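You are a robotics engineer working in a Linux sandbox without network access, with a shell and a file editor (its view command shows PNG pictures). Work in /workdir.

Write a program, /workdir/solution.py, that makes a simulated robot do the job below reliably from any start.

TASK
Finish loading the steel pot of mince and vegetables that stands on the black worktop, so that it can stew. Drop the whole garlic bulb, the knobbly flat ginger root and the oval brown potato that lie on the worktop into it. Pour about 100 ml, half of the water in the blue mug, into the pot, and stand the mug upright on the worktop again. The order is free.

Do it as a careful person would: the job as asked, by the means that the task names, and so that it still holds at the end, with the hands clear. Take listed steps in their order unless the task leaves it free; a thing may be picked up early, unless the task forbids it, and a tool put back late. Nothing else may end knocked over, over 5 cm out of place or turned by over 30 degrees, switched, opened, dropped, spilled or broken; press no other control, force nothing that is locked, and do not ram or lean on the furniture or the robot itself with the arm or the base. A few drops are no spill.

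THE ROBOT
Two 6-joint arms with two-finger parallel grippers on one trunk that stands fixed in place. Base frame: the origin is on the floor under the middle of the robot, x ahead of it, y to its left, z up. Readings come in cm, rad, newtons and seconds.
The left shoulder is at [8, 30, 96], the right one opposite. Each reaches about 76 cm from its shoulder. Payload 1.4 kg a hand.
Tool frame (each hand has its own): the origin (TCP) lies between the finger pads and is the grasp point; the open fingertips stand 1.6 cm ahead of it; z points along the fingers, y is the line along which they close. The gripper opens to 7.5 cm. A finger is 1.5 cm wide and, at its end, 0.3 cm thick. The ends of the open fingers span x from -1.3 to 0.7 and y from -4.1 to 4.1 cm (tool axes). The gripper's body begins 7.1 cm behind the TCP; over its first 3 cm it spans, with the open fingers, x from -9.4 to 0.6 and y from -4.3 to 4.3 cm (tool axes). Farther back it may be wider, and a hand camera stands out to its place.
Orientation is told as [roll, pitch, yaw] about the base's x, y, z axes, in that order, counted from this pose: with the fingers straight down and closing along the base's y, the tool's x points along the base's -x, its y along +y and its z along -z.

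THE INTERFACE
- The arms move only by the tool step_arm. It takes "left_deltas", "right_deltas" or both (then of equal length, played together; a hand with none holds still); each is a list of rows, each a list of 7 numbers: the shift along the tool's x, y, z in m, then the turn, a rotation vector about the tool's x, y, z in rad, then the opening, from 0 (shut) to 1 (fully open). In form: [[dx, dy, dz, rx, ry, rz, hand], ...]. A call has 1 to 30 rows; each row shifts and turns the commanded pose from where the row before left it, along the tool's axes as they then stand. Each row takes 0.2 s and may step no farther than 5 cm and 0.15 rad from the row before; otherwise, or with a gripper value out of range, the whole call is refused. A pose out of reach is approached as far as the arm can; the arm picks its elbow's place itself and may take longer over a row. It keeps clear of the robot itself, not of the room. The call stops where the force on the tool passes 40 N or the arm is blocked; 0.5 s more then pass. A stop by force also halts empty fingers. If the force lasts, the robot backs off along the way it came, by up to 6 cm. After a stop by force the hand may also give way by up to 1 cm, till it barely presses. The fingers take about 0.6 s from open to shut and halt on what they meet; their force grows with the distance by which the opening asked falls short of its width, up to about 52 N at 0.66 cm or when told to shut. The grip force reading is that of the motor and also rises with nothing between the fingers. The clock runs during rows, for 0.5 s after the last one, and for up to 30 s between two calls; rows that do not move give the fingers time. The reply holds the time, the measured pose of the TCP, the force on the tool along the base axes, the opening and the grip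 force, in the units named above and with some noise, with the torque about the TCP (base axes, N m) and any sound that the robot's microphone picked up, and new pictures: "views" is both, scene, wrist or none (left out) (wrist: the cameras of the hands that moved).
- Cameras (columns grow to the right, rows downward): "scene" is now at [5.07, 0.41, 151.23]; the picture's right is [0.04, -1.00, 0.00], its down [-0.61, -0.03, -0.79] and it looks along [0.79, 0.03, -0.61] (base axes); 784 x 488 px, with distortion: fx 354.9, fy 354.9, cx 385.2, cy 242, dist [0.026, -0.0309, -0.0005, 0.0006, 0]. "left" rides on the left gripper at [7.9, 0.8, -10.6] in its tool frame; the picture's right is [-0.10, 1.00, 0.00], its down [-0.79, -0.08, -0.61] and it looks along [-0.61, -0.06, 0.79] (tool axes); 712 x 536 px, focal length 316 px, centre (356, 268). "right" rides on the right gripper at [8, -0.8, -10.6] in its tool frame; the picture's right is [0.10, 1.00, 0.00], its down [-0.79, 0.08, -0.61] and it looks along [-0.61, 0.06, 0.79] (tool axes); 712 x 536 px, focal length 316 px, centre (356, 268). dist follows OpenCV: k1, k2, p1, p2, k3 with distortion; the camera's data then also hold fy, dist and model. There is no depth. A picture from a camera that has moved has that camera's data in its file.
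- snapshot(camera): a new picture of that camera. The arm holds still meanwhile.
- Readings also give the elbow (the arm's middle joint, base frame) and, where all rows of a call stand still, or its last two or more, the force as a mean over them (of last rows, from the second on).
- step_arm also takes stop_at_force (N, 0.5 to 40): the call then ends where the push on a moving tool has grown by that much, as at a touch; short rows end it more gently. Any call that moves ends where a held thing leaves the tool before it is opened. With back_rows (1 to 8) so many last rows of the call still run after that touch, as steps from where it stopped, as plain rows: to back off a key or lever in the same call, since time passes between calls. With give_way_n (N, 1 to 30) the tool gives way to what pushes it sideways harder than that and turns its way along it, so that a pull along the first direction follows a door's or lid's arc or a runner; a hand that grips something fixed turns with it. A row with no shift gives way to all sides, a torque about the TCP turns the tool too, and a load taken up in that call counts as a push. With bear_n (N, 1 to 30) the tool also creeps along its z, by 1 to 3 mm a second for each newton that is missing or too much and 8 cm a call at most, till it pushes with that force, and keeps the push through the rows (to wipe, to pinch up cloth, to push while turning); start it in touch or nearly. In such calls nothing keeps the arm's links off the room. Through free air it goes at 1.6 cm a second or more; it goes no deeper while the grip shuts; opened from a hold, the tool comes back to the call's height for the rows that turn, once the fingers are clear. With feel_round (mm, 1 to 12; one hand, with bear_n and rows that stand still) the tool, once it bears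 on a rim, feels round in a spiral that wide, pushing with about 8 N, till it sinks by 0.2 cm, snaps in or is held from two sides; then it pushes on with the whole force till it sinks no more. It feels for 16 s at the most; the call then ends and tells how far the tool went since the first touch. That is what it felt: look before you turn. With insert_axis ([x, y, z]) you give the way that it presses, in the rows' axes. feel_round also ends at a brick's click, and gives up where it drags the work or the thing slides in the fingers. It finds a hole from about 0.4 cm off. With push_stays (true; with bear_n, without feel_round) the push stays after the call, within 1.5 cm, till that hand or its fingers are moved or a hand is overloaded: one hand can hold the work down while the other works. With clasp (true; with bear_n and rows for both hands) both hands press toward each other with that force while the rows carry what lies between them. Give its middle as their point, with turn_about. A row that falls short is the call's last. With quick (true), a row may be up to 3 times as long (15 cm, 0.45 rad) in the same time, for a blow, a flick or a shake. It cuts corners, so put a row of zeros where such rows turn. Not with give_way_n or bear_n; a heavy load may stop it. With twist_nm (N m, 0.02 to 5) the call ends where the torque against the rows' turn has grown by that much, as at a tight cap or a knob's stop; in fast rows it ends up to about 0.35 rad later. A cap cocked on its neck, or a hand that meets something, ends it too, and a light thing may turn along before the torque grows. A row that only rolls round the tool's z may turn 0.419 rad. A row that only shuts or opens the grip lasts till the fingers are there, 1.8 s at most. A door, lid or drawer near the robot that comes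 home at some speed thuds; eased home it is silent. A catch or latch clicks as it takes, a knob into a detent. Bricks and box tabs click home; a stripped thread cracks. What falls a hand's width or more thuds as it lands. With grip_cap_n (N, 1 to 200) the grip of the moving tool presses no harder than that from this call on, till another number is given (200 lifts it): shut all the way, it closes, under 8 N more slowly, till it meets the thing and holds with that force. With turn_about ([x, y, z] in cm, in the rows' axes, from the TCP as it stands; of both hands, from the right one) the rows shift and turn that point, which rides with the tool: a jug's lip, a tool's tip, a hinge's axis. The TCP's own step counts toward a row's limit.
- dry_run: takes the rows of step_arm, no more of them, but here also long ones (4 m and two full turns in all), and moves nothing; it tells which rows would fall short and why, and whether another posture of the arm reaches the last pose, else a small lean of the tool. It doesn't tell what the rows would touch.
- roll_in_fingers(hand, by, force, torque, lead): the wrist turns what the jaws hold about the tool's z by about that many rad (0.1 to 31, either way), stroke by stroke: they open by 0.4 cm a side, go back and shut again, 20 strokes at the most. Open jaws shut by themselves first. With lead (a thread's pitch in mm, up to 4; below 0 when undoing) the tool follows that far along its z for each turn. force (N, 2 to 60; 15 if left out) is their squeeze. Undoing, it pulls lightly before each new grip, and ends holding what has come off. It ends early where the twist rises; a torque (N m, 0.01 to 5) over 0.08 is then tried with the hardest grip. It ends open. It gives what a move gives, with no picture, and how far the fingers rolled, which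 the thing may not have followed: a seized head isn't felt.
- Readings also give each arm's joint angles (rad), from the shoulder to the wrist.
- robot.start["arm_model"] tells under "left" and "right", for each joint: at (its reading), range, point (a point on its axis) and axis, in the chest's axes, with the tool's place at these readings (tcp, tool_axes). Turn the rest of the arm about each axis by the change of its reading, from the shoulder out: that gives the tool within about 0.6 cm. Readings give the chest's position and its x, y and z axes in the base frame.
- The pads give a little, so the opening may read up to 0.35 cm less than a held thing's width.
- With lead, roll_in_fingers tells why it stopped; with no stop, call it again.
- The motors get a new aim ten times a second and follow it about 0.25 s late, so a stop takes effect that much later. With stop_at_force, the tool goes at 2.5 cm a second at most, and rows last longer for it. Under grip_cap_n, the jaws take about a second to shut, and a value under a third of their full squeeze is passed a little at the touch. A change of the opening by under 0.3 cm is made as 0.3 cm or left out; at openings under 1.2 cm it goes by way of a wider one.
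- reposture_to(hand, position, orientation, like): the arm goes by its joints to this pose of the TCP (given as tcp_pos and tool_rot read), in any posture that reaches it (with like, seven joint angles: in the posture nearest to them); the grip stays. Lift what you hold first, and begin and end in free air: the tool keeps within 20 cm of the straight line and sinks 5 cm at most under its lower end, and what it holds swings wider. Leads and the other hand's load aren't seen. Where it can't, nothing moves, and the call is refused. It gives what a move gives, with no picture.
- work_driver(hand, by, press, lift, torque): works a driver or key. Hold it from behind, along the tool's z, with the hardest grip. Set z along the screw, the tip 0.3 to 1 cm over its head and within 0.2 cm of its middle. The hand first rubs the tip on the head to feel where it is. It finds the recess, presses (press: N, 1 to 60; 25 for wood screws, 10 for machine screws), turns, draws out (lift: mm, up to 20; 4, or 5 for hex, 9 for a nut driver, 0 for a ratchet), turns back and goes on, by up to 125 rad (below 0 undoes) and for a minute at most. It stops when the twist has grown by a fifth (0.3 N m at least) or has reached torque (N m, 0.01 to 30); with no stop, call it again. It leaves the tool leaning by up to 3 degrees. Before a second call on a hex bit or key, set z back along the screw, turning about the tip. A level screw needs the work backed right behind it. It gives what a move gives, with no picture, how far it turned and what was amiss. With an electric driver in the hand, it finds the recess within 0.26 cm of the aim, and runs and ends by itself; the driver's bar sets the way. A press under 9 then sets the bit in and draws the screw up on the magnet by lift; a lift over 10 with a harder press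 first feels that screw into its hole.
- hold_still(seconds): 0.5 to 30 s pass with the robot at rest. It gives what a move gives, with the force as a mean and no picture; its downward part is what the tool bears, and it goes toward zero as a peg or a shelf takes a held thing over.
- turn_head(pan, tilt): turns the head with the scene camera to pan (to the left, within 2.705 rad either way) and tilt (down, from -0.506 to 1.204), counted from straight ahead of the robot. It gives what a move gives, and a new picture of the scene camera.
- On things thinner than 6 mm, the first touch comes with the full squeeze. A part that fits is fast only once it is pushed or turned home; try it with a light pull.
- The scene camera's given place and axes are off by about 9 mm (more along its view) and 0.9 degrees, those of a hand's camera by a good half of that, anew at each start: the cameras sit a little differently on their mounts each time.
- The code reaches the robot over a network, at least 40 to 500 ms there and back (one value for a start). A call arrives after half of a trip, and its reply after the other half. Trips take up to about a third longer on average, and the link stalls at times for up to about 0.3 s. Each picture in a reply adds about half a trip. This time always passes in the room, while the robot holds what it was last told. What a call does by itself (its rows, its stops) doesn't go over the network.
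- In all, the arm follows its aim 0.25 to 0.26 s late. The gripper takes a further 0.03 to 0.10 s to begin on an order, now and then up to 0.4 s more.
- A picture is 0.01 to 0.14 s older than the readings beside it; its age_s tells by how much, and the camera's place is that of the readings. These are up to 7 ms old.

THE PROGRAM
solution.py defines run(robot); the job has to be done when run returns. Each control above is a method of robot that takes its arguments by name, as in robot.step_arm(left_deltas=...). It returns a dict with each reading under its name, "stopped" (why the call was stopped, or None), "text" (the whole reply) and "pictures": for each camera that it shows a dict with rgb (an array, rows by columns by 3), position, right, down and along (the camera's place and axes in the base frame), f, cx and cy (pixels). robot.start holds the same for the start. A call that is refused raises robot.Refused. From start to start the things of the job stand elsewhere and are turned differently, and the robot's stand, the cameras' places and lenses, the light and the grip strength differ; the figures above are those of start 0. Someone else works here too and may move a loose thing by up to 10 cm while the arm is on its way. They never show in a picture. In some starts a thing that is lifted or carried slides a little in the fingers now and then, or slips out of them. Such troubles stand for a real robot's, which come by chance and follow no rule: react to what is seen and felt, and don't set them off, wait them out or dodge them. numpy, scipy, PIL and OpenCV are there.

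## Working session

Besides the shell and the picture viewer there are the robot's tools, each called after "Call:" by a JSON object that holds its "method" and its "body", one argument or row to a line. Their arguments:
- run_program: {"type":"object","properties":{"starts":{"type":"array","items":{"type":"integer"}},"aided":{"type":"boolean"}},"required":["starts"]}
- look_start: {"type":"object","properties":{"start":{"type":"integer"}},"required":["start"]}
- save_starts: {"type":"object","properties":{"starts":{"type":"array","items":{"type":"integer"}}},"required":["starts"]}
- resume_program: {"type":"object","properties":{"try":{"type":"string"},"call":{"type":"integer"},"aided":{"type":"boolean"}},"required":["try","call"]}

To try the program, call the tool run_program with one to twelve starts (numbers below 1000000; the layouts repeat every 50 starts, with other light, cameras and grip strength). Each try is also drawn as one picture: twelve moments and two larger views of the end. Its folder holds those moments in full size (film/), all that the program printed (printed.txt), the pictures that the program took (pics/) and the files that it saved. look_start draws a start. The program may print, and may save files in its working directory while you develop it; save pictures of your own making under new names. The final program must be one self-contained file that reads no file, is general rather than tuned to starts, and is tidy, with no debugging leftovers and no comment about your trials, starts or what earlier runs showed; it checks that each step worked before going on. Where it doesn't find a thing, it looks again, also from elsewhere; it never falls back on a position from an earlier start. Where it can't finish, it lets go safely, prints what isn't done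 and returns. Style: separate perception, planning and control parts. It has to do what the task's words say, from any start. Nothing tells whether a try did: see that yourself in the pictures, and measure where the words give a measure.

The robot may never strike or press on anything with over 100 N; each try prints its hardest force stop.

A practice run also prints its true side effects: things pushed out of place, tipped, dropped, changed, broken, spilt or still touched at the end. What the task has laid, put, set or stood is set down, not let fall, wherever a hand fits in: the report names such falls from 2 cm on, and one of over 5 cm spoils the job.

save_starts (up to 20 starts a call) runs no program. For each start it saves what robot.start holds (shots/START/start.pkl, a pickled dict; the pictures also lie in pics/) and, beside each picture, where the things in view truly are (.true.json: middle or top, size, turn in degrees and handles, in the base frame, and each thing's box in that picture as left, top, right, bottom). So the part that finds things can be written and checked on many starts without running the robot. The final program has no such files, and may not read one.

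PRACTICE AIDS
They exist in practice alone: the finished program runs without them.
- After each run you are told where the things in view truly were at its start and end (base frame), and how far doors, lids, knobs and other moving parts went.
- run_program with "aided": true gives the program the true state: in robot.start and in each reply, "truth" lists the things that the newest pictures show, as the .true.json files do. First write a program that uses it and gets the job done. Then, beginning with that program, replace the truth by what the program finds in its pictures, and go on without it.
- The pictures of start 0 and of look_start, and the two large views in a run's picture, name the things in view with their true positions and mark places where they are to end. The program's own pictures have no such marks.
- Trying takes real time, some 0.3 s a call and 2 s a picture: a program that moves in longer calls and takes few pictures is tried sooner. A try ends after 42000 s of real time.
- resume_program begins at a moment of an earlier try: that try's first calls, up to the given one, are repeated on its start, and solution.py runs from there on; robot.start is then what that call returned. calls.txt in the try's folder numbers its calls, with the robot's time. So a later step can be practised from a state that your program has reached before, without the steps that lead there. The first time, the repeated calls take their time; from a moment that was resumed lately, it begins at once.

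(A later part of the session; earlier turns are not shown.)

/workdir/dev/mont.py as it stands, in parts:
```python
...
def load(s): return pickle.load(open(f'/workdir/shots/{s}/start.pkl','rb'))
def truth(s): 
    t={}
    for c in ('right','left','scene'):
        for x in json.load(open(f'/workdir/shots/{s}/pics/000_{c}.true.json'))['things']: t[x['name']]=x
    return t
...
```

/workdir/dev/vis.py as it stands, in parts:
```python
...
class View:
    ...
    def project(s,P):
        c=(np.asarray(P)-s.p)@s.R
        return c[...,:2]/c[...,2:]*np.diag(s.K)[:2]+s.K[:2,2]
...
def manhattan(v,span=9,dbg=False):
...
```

```bash
cd /workdir; cat dev/e4.py dev/mont.py dev/lv.py dev/sheet.py dev/fitfood.py; python3 -c "
import sys; sys.path.insert(0,'dev')
from mont import *
import json
s=load(0); print(s.keys()); print(json.dumps(truth(0))[:3000])"
```

```text
def run(robot):
    log=[]
    try:
        R=Arm(robot,'right',log); L=Arm(robot,'left',log)
        for a,s in ((R,-1),(L,1)):
            a.go([a.cp[0]-2,a.cp[1],101],tag='up')
            r=a.go([27,s*42,111],toolR(s*0.5,0.6),tag='park')
        R.go([38,-33,120],toolR(0,1.3),tag='wall',views='wrist',still=2)
        r=robot.turn_head(pan=-0.2,tilt=0.75); log.append(('head',None,None,None,r))
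        R.go([34,-2,122],toolR(1.2,1.4,0.9),tag='side',views='both',still=2)
        R.go([34,-2,122],toolR(1.2,1.4,-0.7),tag='side2',views='both',still=2)
        R.go([38,-25,114],toolR(0.1,.8),tag='back')
        M=T(robot.start,'mug'); mug=np.array(M['centre']); pot=np.array(T(robot.start,'steel pot')['centre'])
        hd=math.atan2(mug[1]+30,mug[0]-6); u=np.array([math.cos(hd),math.sin(hd),0]); n=np.array([-u[1],u[0],0]); Z=np.array([0,0,1.])
        base=mug.copy(); base[2]=0
        R.go(base+Z*107,toolR(hd,.45),tag='look',views='wrist',still=2)
        g=base+n*3.1; ph=.42; Rg=toolR(hd,ph)
        R.open=0.5
        R.go(g+Z*105,Rg,tag='above',still=2)
        R.go(g+Z*100.4,Rg,tag='in',step=1,still=2)
        r=R.grip(0.0,n=5,views='wrist')
        def st(p,Rt,tag,**k):
            P('ik',ik_closed('right',np.array(p),Rt)[1])
            r=R.go(p,Rt,tag=tag,views='both',step=1.2,turn=.04,still=2,**k); P('   ',T(r,'mug')); return r
        st(g+Z*105,toolR(hd,ph+.05),'lift')
        st(g+Z*117,toolR(hd,ph+.35),'lift2')
        hp=math.atan2(pot[1]+30,pot[0]-6); up=np.array([math.cos(hp),math.sin(hp),0]); npv=np.array([-up[1],up[0],0]); pb=pot*[1,1,0]+npv*2
        st(pb-up*2+Z*119,toolR(hp,ph+.6),'over')
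        for k,t in enumerate((.8,.9,.95,1.0,1.05,1.1,1.15,1.2,1.25)):
            st(pb+Z*(120+2*(t-.8)),toolR(hp,ph+t),'pour%d'%k)
            r=robot.hold_still(seconds=2); P('hold',r['right_tcp_pos'],r['right_tool_rot'])
        P(r['text'])
        st(pb-up*2+Z*119,toolR(hp,ph+.55),'back')
        st(g+Z*116,toolR(hd,ph+.3),'back2')
        st(g+Z*104,toolR(hd,ph+.02),'back3')
        st(g+Z*100.2,Rg,'down')
        R.grip(.45,n=4)
        R.go(g+Z*105,Rg,tag='out',step=1)
        R.open=1
        R.go(base+Z*107,toolR(hd,.45),tag='look2',views='both',still=2)
    finally:
        pickle.dump(log,open('log.pkl','wb'))
import sys,pickle,json,numpy as np,cv2
def load(s): return pickle.load(open(f'/workdir/shots/{s}/start.pkl','rb'))
def truth(s): 
    t={}
    for c in ('right','left','scene'):
        for x in json.load(open(f'/workdir/shots/{s}/pics/000_{c}.true.json'))['things']: t[x['name']]=x
    return t
if __name__=='__main__':
    ss=[int(a) for a in sys.argv[2:]]
    ims=[]
    for s in ss:
        im=load(s)['pictures']['scene']['rgb'][:,:,::-1].copy()
        cv2.putText(im,str(s),(10,30),0,1,(0,0,255),2); ims.append(im)
    cv2.imwrite(sys.argv[1],np.vstack([np.hstack(ims[i:i+2]) for i in range(0,len(ims),2)]))
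import sys,pickle,cv2,numpy as np
# lv.py run out cols scale pattern...
log=pickle.load(open(f'/workdir/runs/{sys.argv[1]}/log.pkl','rb')); out,cols,sc=sys.argv[2],int(sys.argv[3]),float(sys.argv[4]); ims=[]
for i,(tag,side,cp,cR,r) in enumerate(log):
    for c,p in r['pictures'].items():
        name=f'{tag}:{c}'
        if any(all(w in name for w in a.split('+')) for a in sys.argv[5:]):
            im=cv2.resize(p['rgb'][:,:,::-1],None,fx=sc,fy=sc,interpolation=cv2.INTER_AREA); cv2.putText(im,f'{i} '+name,(5,18),0,.55,(0,0,255),2); ims.append(im)
H=max(i.shape[0] for i in ims); W=max(i.shape[1] for i in ims)
ims=[cv2.copyMakeBorder(i,0,H-i.shape[0],0,W-i.shape[1],0) for i in ims]
while len(ims)%cols: ims.append(np.zeros_like(ims[0]))
cv2.imwrite(out,np.vstack([np.hstack(ims[i:i+cols]) for i in range(0,len(ims),cols)]))
import sys,cv2,numpy as np,os
# usage: sheet.py out cols scale files...
out,cols,sc=sys.argv[1],int(sys.argv[2]),float(sys.argv[3]); ims=[]
for f in sys.argv[4:]:
    im=cv2.imread(f); im=cv2.resize(im,None,fx=sc,fy=sc,interpolation=cv2.INTER_AREA if sc<1 else cv2.INTER_CUBIC)
    cv2.putText(im,f.split('/')[1][:3]+'/'+os.path.basename(f)[:-4],(5,18),0,.6,(0,0,255),2); ims.append(im)
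H=max(i.shape[0] for i in ims); W=max(i.shape[1] for i in ims)
ims=[cv2.copyMakeBorder(i,0,H-i.shape[0],0,W-i.shape[1],0) for i in ims]
while len(ims)%cols: ims.append(np.zeros_like(ims[0]))
cv2.imwrite(out,np.vstack([np.hstack(ims[i:i+cols]) for i in range(0,len(ims),cols)]))
import sys,time; sys.path.insert(0,'dev')
from vis2 import *; import pickle
from mont import load,truth
np.set_printoptions(suppress=True,precision=2,linewidth=200)
data={n:[] for n in ('garlic bulb','ginger root','potato')}
def contour(v,c):
    L=np.log(cv2.GaussianBlur(v.rgb[...,0].astype(np.float32),(0,0),.6)+6)
    u=v.project(c); R=int(7.5*v.K[0,0]/((c-v.p)@v.R[:,2]))
    if not(20<u[0]<L.shape[1]-20 and 40<u[1]<L.shape[0]-20): return
    x0,y0=max(0,int(u[0])-R),max(0,int(u[1])-R); w=L[y0:int(u[1])+R,x0:int(u[0])+R]
    th=(np.percentile(w,25)+np.percentile(w,95))/2
    m=cv2.resize(w,None,fx=3,fy=3,interpolation=cv2.INTER_LINEAR)>th
    lab,n=ndimage.label(ndimage.binary_fill_holes(m)); dt=ndimage.distance_transform_edt(m)
    yy,xx=np.indices(m.shape); dt=dt-.25*np.hypot(xx/3+x0-u[0],yy/3+y0-u[1])*3
    m=lab==lab.flat[dt.argmax()]
    if m[0].any() or m[-1].any() or m[:,0].any() or m[:,-1].any(): return
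    C=max(cv2.findContours(m.astype(np.uint8),cv2.RETR_EXTERNAL,cv2.CHAIN_APPROX_NONE)[0],key=len)[:,0]
    C=C[np.linspace(0,len(C)-1,90).astype(int)]
    return (C+.5)/3-.5+[x0,y0]
for s in (2,4,12):
    log=pickle.load(open(f'runs/004_start{s}/log.pkl','rb')); t=truth(s)
    mounts={side:calib(r,side) for tag,side,cp,cR,r in log if tag=='wall'}
    for tag,side,cp,cR,r in log:
        if side in r['pictures'] and tag.split('_')[0] in data:
            v=handview(r,side,mounts[side])
            if np.degrees(np.linalg.norm(logr(v.C)))>7 or v.sc<2000: continue
            for n in data:
                c=np.array(t[n]['centre'])
                if (c-v.p)@v.R[:,2]<8: continue
                C=contour(v,c)
                if C is not None: data[n].append((v,C,c*[1,1,0]+[0,0,92],math.radians(t[n]['yaw']),2.0))
for s in range(20):
    v=View(load(s)['pictures']['scene']); v.R=manhattan(v)[0]@v.R; t=truth(s)
    for n in data:
        c=np.array(t[n]['centre']); C=contour(v,c)
        if C is not None: data[n].append((v,C[::2],c*[1,1,0]+[0,0,92],math.radians(t[n]['yaw']),.5))
def chain(a,b,k): return np.linspace(a,b,k)
def potato(x):
    return np.array([[sx*x[0],sy*x[1],2.65,x[2]] for sx in(-1,1) for sy in(-1,1)]+[[sx*x[3],0,2.65,x[4]] for sx in(-1,1)]+[[0,sy*x[5],2.65,x[6]] for sy in(-1,1)])
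def garlic(x):
    t=np.arange(6)*np.pi/3
    return np.vstack([np.c_[x[0]*np.cos(t),x[0]*np.sin(t),0*t+x[1],0*t+x[1]],[0,0,x[2],x[3]],[0,0,5.1-x[4],x[4]]])
def ginger(x):
    b=x.reshape(-1,3); B=np.c_[b[:,:2],np.full(len(b),1.38),b[:,2]]
    return np.vstack([chain(B[0],B[1],3)[:-1],chain(B[1],B[2],3)[:-1],chain(B[2],B[3],3)[:-1],B[3:4],chain(B[4],B[5],3),chain(B[6],B[7],2),chain(B[8],B[9],2)])
g0=np.array([[-3.6,-.6,1],[-2,-.6,1.35],[1,-.6,1.35],[3.5,-.5,1.1],[-.3,1,1],[.7,2.1,1.1],[2.7,.7,.7],[3.5,1.5,.8],[.8,-1.8,.7],[1.3,-2.5,.75]]).ravel()
ims=[]
for n,f,x0 in (('potato',potato,[1.6,.45,2.6,2,2.5,.6,2.65]),('garlic bulb',garlic,[.7,2.1,3.3,1.1,.4]),('ginger root',ginger,g0)):
    D=data[n]; x0=np.array(x0,float); k=len(x0); size=np.array(truth(0)[n]['size'])
    def one(B,d,o):
        v,C,c,yaw,sd=d; P=B[:,:3]@rotv([0,0,yaw]).T+c+o-v.p; ry=v.rays(C)
        return (np.linalg.norm(np.cross(ry[:,None],P[None]),axis=2)-B[:,3]).min(1)
    O=[];keep=[]
    for d in D:
        v,C,c,yaw,sd=d; cc=c+[0,0,size[2]/2]; o0=v.p+v.rays(C.mean(0))*np.linalg.norm(cc-v.p)-cc
        r=least_squares(lambda o:np.r_[one(f(x0),d,o)/.1,o/sd],o0,loss='soft_l1')
        if np.sqrt(np.mean(r.fun[:-3]**2))<2.6: O.append(r.x); keep.append(d)
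    D=keep
    def res(z):
        B=f(z[:k]); o=z[k:].reshape(-1,3); lo=(B[:,:2]-B[:,3:]).min(0); hi=(B[:,:2]+B[:,3:]).max(0)
        return np.concatenate([one(B,d,oo)/.1 for d,oo in zip(D,o)]+[oo/d[4] for d,oo in zip(D,o)]+[(hi-size[:2]/2+.04)/.02,(lo+size[:2]/2-.04)/.02,(z[:k]-x0)/.3])
    r=least_squares(res,np.r_[x0,np.ravel(O)],loss='soft_l1',max_nfev=25); B=f(r.x[:k]); o=r.x[k:].reshape(-1,3)
    print(n,len(D),r.x[:k],'rms',np.array([one(B,d,oo).std() for d,oo in zip(D,o) if d[4]>1]))
    print('  scene offs',np.mean([oo for d,oo in zip(D,o) if d[4]<1],0),np.std([oo for d,oo in zip(D,o) if d[4]<1],0)); print('  hand offs',*[oo.round(1) for d,oo in zip(D,o) if d[4]>1][:9])
    for d,oo in list(zip(D,o))[1:8:2]:
        v,C,c,yaw,sd=d; P=B[:,:3]@rotv([0,0,yaw]).T+c+oo; u=v.project(P.mean(0)); R=int(6*v.K[0,0]/((c-v.p)@v.R[:,2])); S=190/R
        im=cv2.warpAffine(v.rgb[:,:,::-1].copy(),np.array([[S,0,190-S*u[0]],[0,S,190-S*u[1]]]),(380,380))
        for p,b in zip(P,B):
            e,g=frame(unit(p-v.p)); uv=(v.project(circle(p,unit(p-v.p),b[3],np.linspace(0,6.28,30)))-u)*S+190
            cv2.polylines(im,[uv.astype(np.int32)],True,(0,255,0),1)
        ims.append(im)
cv2.imwrite('view/s.png',np.vstack([np.hstack(ims[i:i+4]) for i in (0,4,8)]))
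dict_keys(['stopped', 'text', 'clock', 'left_tcp_pos', 'left_tool_rot', 'left_force', 'left_wrist_torque', 'left_width', 'left_finger_force', 'left_joint angles', 'left_elbow', 'right_tcp_pos', 'right_tool_rot', 'right_force', 'right_wrist_torque', 'right_width', 'right_finger_force', 'right_joint angles', 'right_elbow', 'chest position', 'chest axes', 'head pan, tilt', 'pictures', 'arm_model'])
{"garlic bulb": {"name": "garlic bulb", "centre": [50.9, 22.0, 94.6], "size": [5.6, 5.6, 5.1], "yaw": -90.0, "tilt": 0, "foot_top_z": [92.0, 97.1], "box": [270, 315, 298, 342]}, "steel pot": {"name": "steel pot", "centre": [63.9, 10.0, 97.3], "size": [34.1, 27.8, 10.7], "yaw": -90.0, "tilt": 0, "foot_top_z": [92.0, 102.7], "handles": [[63.9, -6.3, 100.3], [63.9, 26.4, 100.3]], "box": [270, 220, 425, 329]}, "ginger root": {"name": "ginger root", "centre": [52.9, -5.0, 93.4], "size": [9.3, 6.6, 2.8], "yaw": 0.0, "tilt": 0, "foot_top_z": [92.0, 94.8], "box": [400, 308, 431, 347]}, "potato": {"name": "potato", "centre": [51.4, -15.0, 94.6], "size": [9.1, 6.5, 5.3], "yaw": 0.0, "tilt": 0, "foot_top_z": [92.0, 97.3], "box": [449, 309, 483, 353]}, "mug": {"name": "mug", "centre": [64.9, -16.5, 96.7], "size": [11.6, 7.8, 9.5], "yaw": -96.0, "tilt": 0, "foot_top_z": [92.0, 101.5], "handles": [[64.4, -21.8, 97.5]], "box": [438, 248, 491, 301]}, "black worktop": {"name": "black worktop", "top": [84.0, -51.0, 92.0], "size": [156.0, 67.0], "yaw": -90.0, "box": [241, 176, 809, 511]}, "wooden spoon": {"name": "wooden spoon", "centre": [62.0, -38.0, 92.6], "size": [31.8, 4.4, 1.2], "yaw": 0.0, "tilt": 0, "foot_top_z": [92.0, 93.2], "box": [532, 256, 591, 366]}, "front right burner knob": {"name": "front right burner knob", "centre": [57.3, 38.0, 82.8], "handles": [[56.5, 38.0, 82.8]], "moves": "turns",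 "axis": [-1.0, 0.0, 0.0], "pivot": [58.5, 38.0, 82.8], "now": 0.0, "shut_open": [0.0, 170.0], "box": [228, 326, 242, 343]}, "garlic paste jar": {"name": "garlic paste jar", "centre": [64.0, -55.0, 97.1], "size": [6.4, 6.4, 10.3], "yaw": -90.0, "tilt": 0, "foot_top_z": [92.0, 102.3], "box": [621, 265, 662, 300]}, "jar lid": {"name": "jar lid", "centre": [64.0, -55.0, 102.0], "size": [5.9, 5.8, 1.2], "yaw": -90.0, "tilt": 0, "foot_top_z": [101.4, 102.6], "box": [633, 256, 667, 279]}, "left pan cupboard door": {"name": "left pan cupboard door", "centre": [52.9, -39.1, 51.6], "handles": [[48.2, -51.3, 75.8]], "moves": "turns", "axis": [0.0, 0.0, -1.0], "pivot": [52.0, -22.2, 51.5], "now": 0.0, "shut_open": [0.0, 108.0], "box": [452, 364, 641, 484]}, "sunflower oil bottle": {"name": "sunflower oil bottle", "centre": [78.4, -23.0, 105.6], "size": [8.0, 8.0, 27.3], "yaw": -120.0, "tilt": 0, "foot_top_z": [92.0, 119.3], "box": [464, 166, 512, 265]}, "onion bowl": {"name": "onion bowl", "centre": [81.4, -35.5, 95.7], "size": [14.0, 13.8, 7.5], "yaw": -90.0, "tilt": 0, "foot_top_z": [92.0, 99.5], "box": [503, 213, 560, 257]}}
```

View /workdir/start0/pics/000_scene.png

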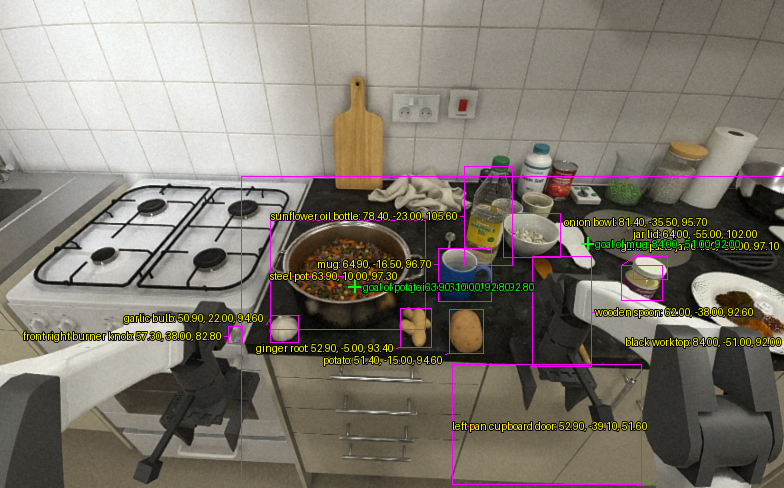

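```bash
cd /workdir; python3 - <<'E'
import sys,pickle; sys.path.insert(0,'dev')
from mont import *
for n in ('garlic bulb','ginger root','potato','mug','steel pot'):
    print(n,{tuple(truth(s)[n]['size']) for s in range(20) if n in truth(s)})
for s in range(20):
    t=truth(s); p=np.array(t['steel pot']['centre'][:2])
    print(s,p,'mug',(np.array(t['mug']['centre'][:2])-p).round(0),t['mug']['yaw'],'potato',(np.array(t['potato']['centre'][:2])-p).round(0),t['potato']['yaw'])
for r in ('003_start13','004_start2','005_start13'):
    log=pickle.load(open(f'runs/{r}/log.pkl','rb')); print(r,[(i,l[0]) for i,l in enumerate(log) if l[4]['pictures']])
E
python3 dev/lv.py 004_start2 view/s.png 3 0.6 :right :left
```

```text
garlic bulb {(5.6, 5.6, 5.1)}
ginger root {(9.3, 6.6, 2.8)}
potato {(9.1, 6.5, 5.3)}
mug {(11.6, 7.8, 9.5)}
steel pot {(34.1, 27.8, 10.7)}
0 [63.9 10. ] mug [  1. -26.] -96.0 potato [-12. -25.] 0.0
1 [56.   1.9] mug [ -9. -38.] -151.0 potato [ -6. -24.] 169.0
2 [54.4 10. ] mug [ -5. -35.] -171.0 potato [-12. -25.] 0.0
3 [51.   1.2] mug [ -1. -38.] -45.0 potato [-14. -30.] 113.0
4 [56. 10.] mug [ -1. -35.] 166.0 potato [-14. -31.] 18.0
5 [51.   3.9] mug [  1. -29.] 7.0 potato [-13. -27.] 90.0
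6 [56.  17.1] mug [ -6. -36.] 65.0 potato [ -6. -24.] 180.0
7 [56.   3.4] mug [  1. -34.] -15.0 potato [-15. -26.] -83.0
8 [56.   6.8] mug [  0. -31.] 123.0 potato [-14. -25.] 92.0
9 [56.   8.5] mug [ -4. -26.] -93.0 potato [-14. -31.] -99.0
10 [53.7  5. ] mug [  0. -34.] 1.0 potato [-12. -25.] 0.0
11 [56.   6.4] mug [ -6. -36.] 135.0 potato [ -9. -24.] 0.0
12 [56.   1.6] mug [ -1. -32.] -82.0 potato [-12. -34.] -86.0
13 [50.1  5. ] mug [ -1. -27.] -105.0 potato [-12. -25.] 0.0
14 [66.   7.1] mug [ -2. -33.] -131.0 potato [-14. -25.] 97.0
15 [56.   6.2] mug [ -2. -26.] 97.0 potato [-13. -28.] -73.0
16 [56. 10.] mug [  1. -31.] -17.0 potato [-12. -25.] 0.0
17 [56.   7.9] mug [ -5. -36.] -138.0 potato [-14. -24.] -174.0
18 [66.  16.1] mug [  1. -35.] -11.0 potato [-15. -29.] -103.0
19 [56.   6.7] mug [ -4. -36.] -160.0 potato [ -7. -24.] -168.0
003_start13 [(4, 'head'), (5, 'mug0'), (6, 'mug1'), (7, 'mug2'), (8, 'mug3'), (9, 'mug4'), (10, 'above'), (11, 'in'), (12, 'grip'), (13, 'lift'), (14, 'lift'), (15, 'tilt')]
004_start2 [(4, 'head'), (5, 'wall'), (6, 'wall_half'), (7, 'wall_shut'), (10, 'wall'), (11, 'wall_half'), (12, 'wall_shut'), (15, 'garlic bulb_109'), (16, 'garlic bulb_103'), (17, 'garlic bulb_100'), (20, 'ginger root_109'), (21, 'ginger root_103'), (22, 'ginger root_100'), (24, 'potato_109'), (25, 'potato_103'), (26, 'potato_100'), (28, 'mug'), (29, 'mug'), (30, 'mug'), (31, 'pot')]
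005_start13 [(4, 'wall'), (5, 'head'), (6, 'side'), (7, 'side2'), (9, 'look'), (12, 'grip'), (13, 'lift'), (14, 'lift2'), (15, 'over'), (16, 'pour0'), (17, 'pour1'), (18, 'pour2'), (19, 'pour3'), (20, 'pour4'), (21, 'pour5'), (22, 'pour6'), (23, 'pour7'), (24, 'pour8'), (25, 'back'), (26, 'back2'), (27, 'back3'), (28, 'down'), (31, 'look2')]
```

View /workdir/view/s.png

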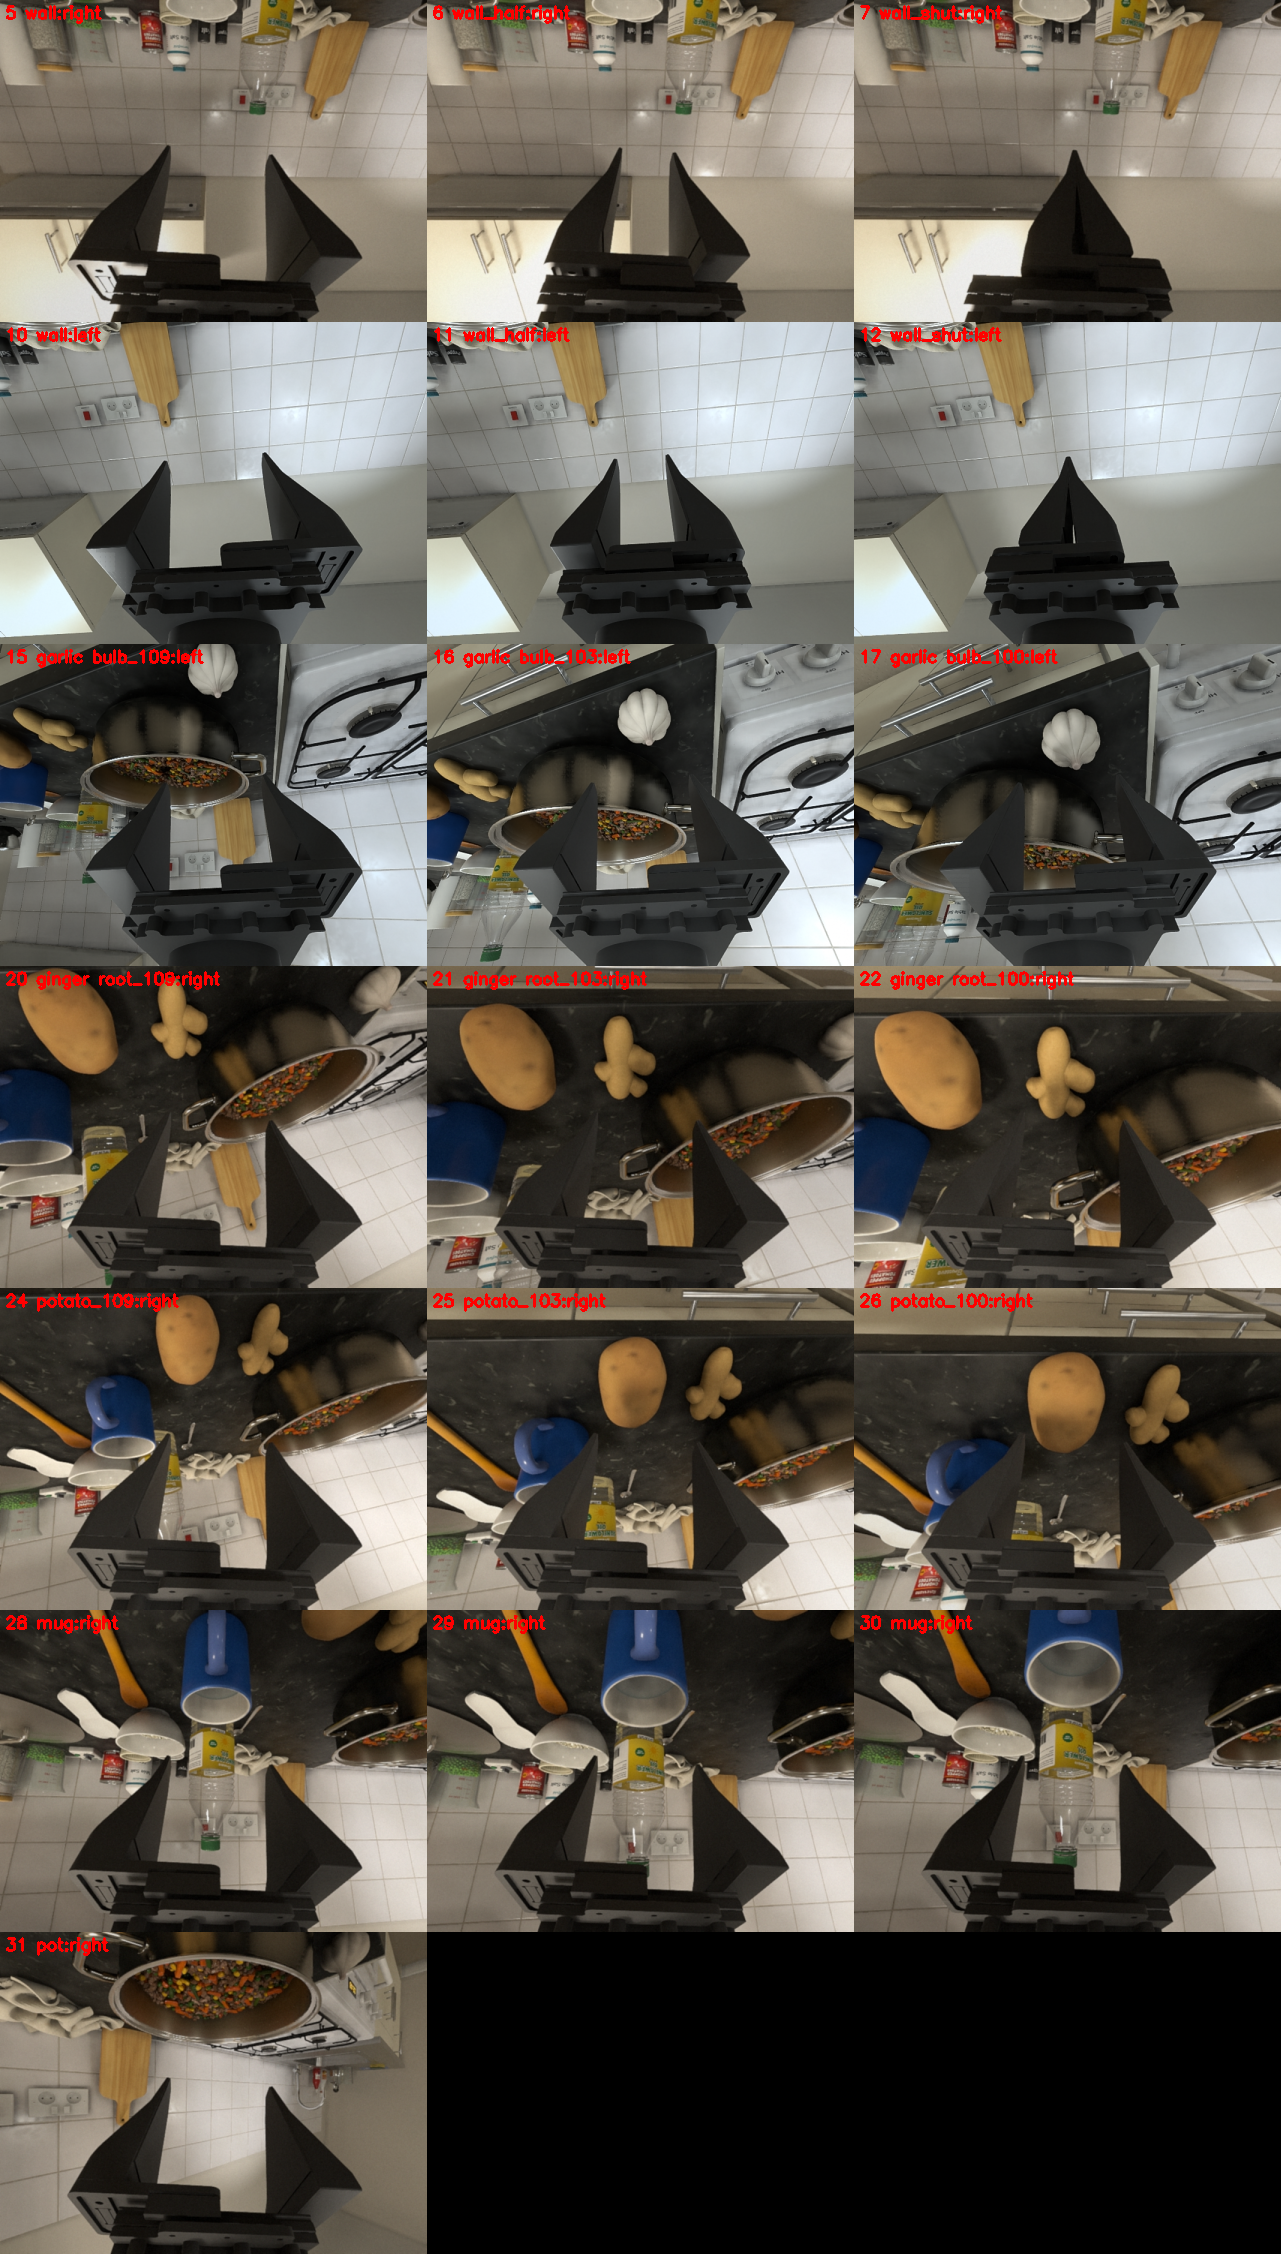

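```bash
cd /workdir; python3 - <<'E'
import sys,pickle; sys.path.insert(0,'dev')
from vis2 import *
from mont import *
ims=[]
for s in (2,12):
    log=pickle.load(open(f'runs/004_start{s}/log.pkl','rb')); r=log[4][4]; v=View(r['pictures']['scene']); v.R=manhattan(v)[0]@v.R
    t=truth(s); u=v.project(np.array(t['steel pot']['centre'])+[0,-12,0]); S=3.2
    ims.append(cv2.warpAffine(v.rgb[:,:,::-1].copy(),np.array([[S,0,560-S*u[0]],[0,S,260-S*u[1]]]),(1120,560),flags=cv2.INTER_CUBIC))
cv2.imwrite('view/s.png',np.vstack(ims))
E
```

```text
(no output)
```

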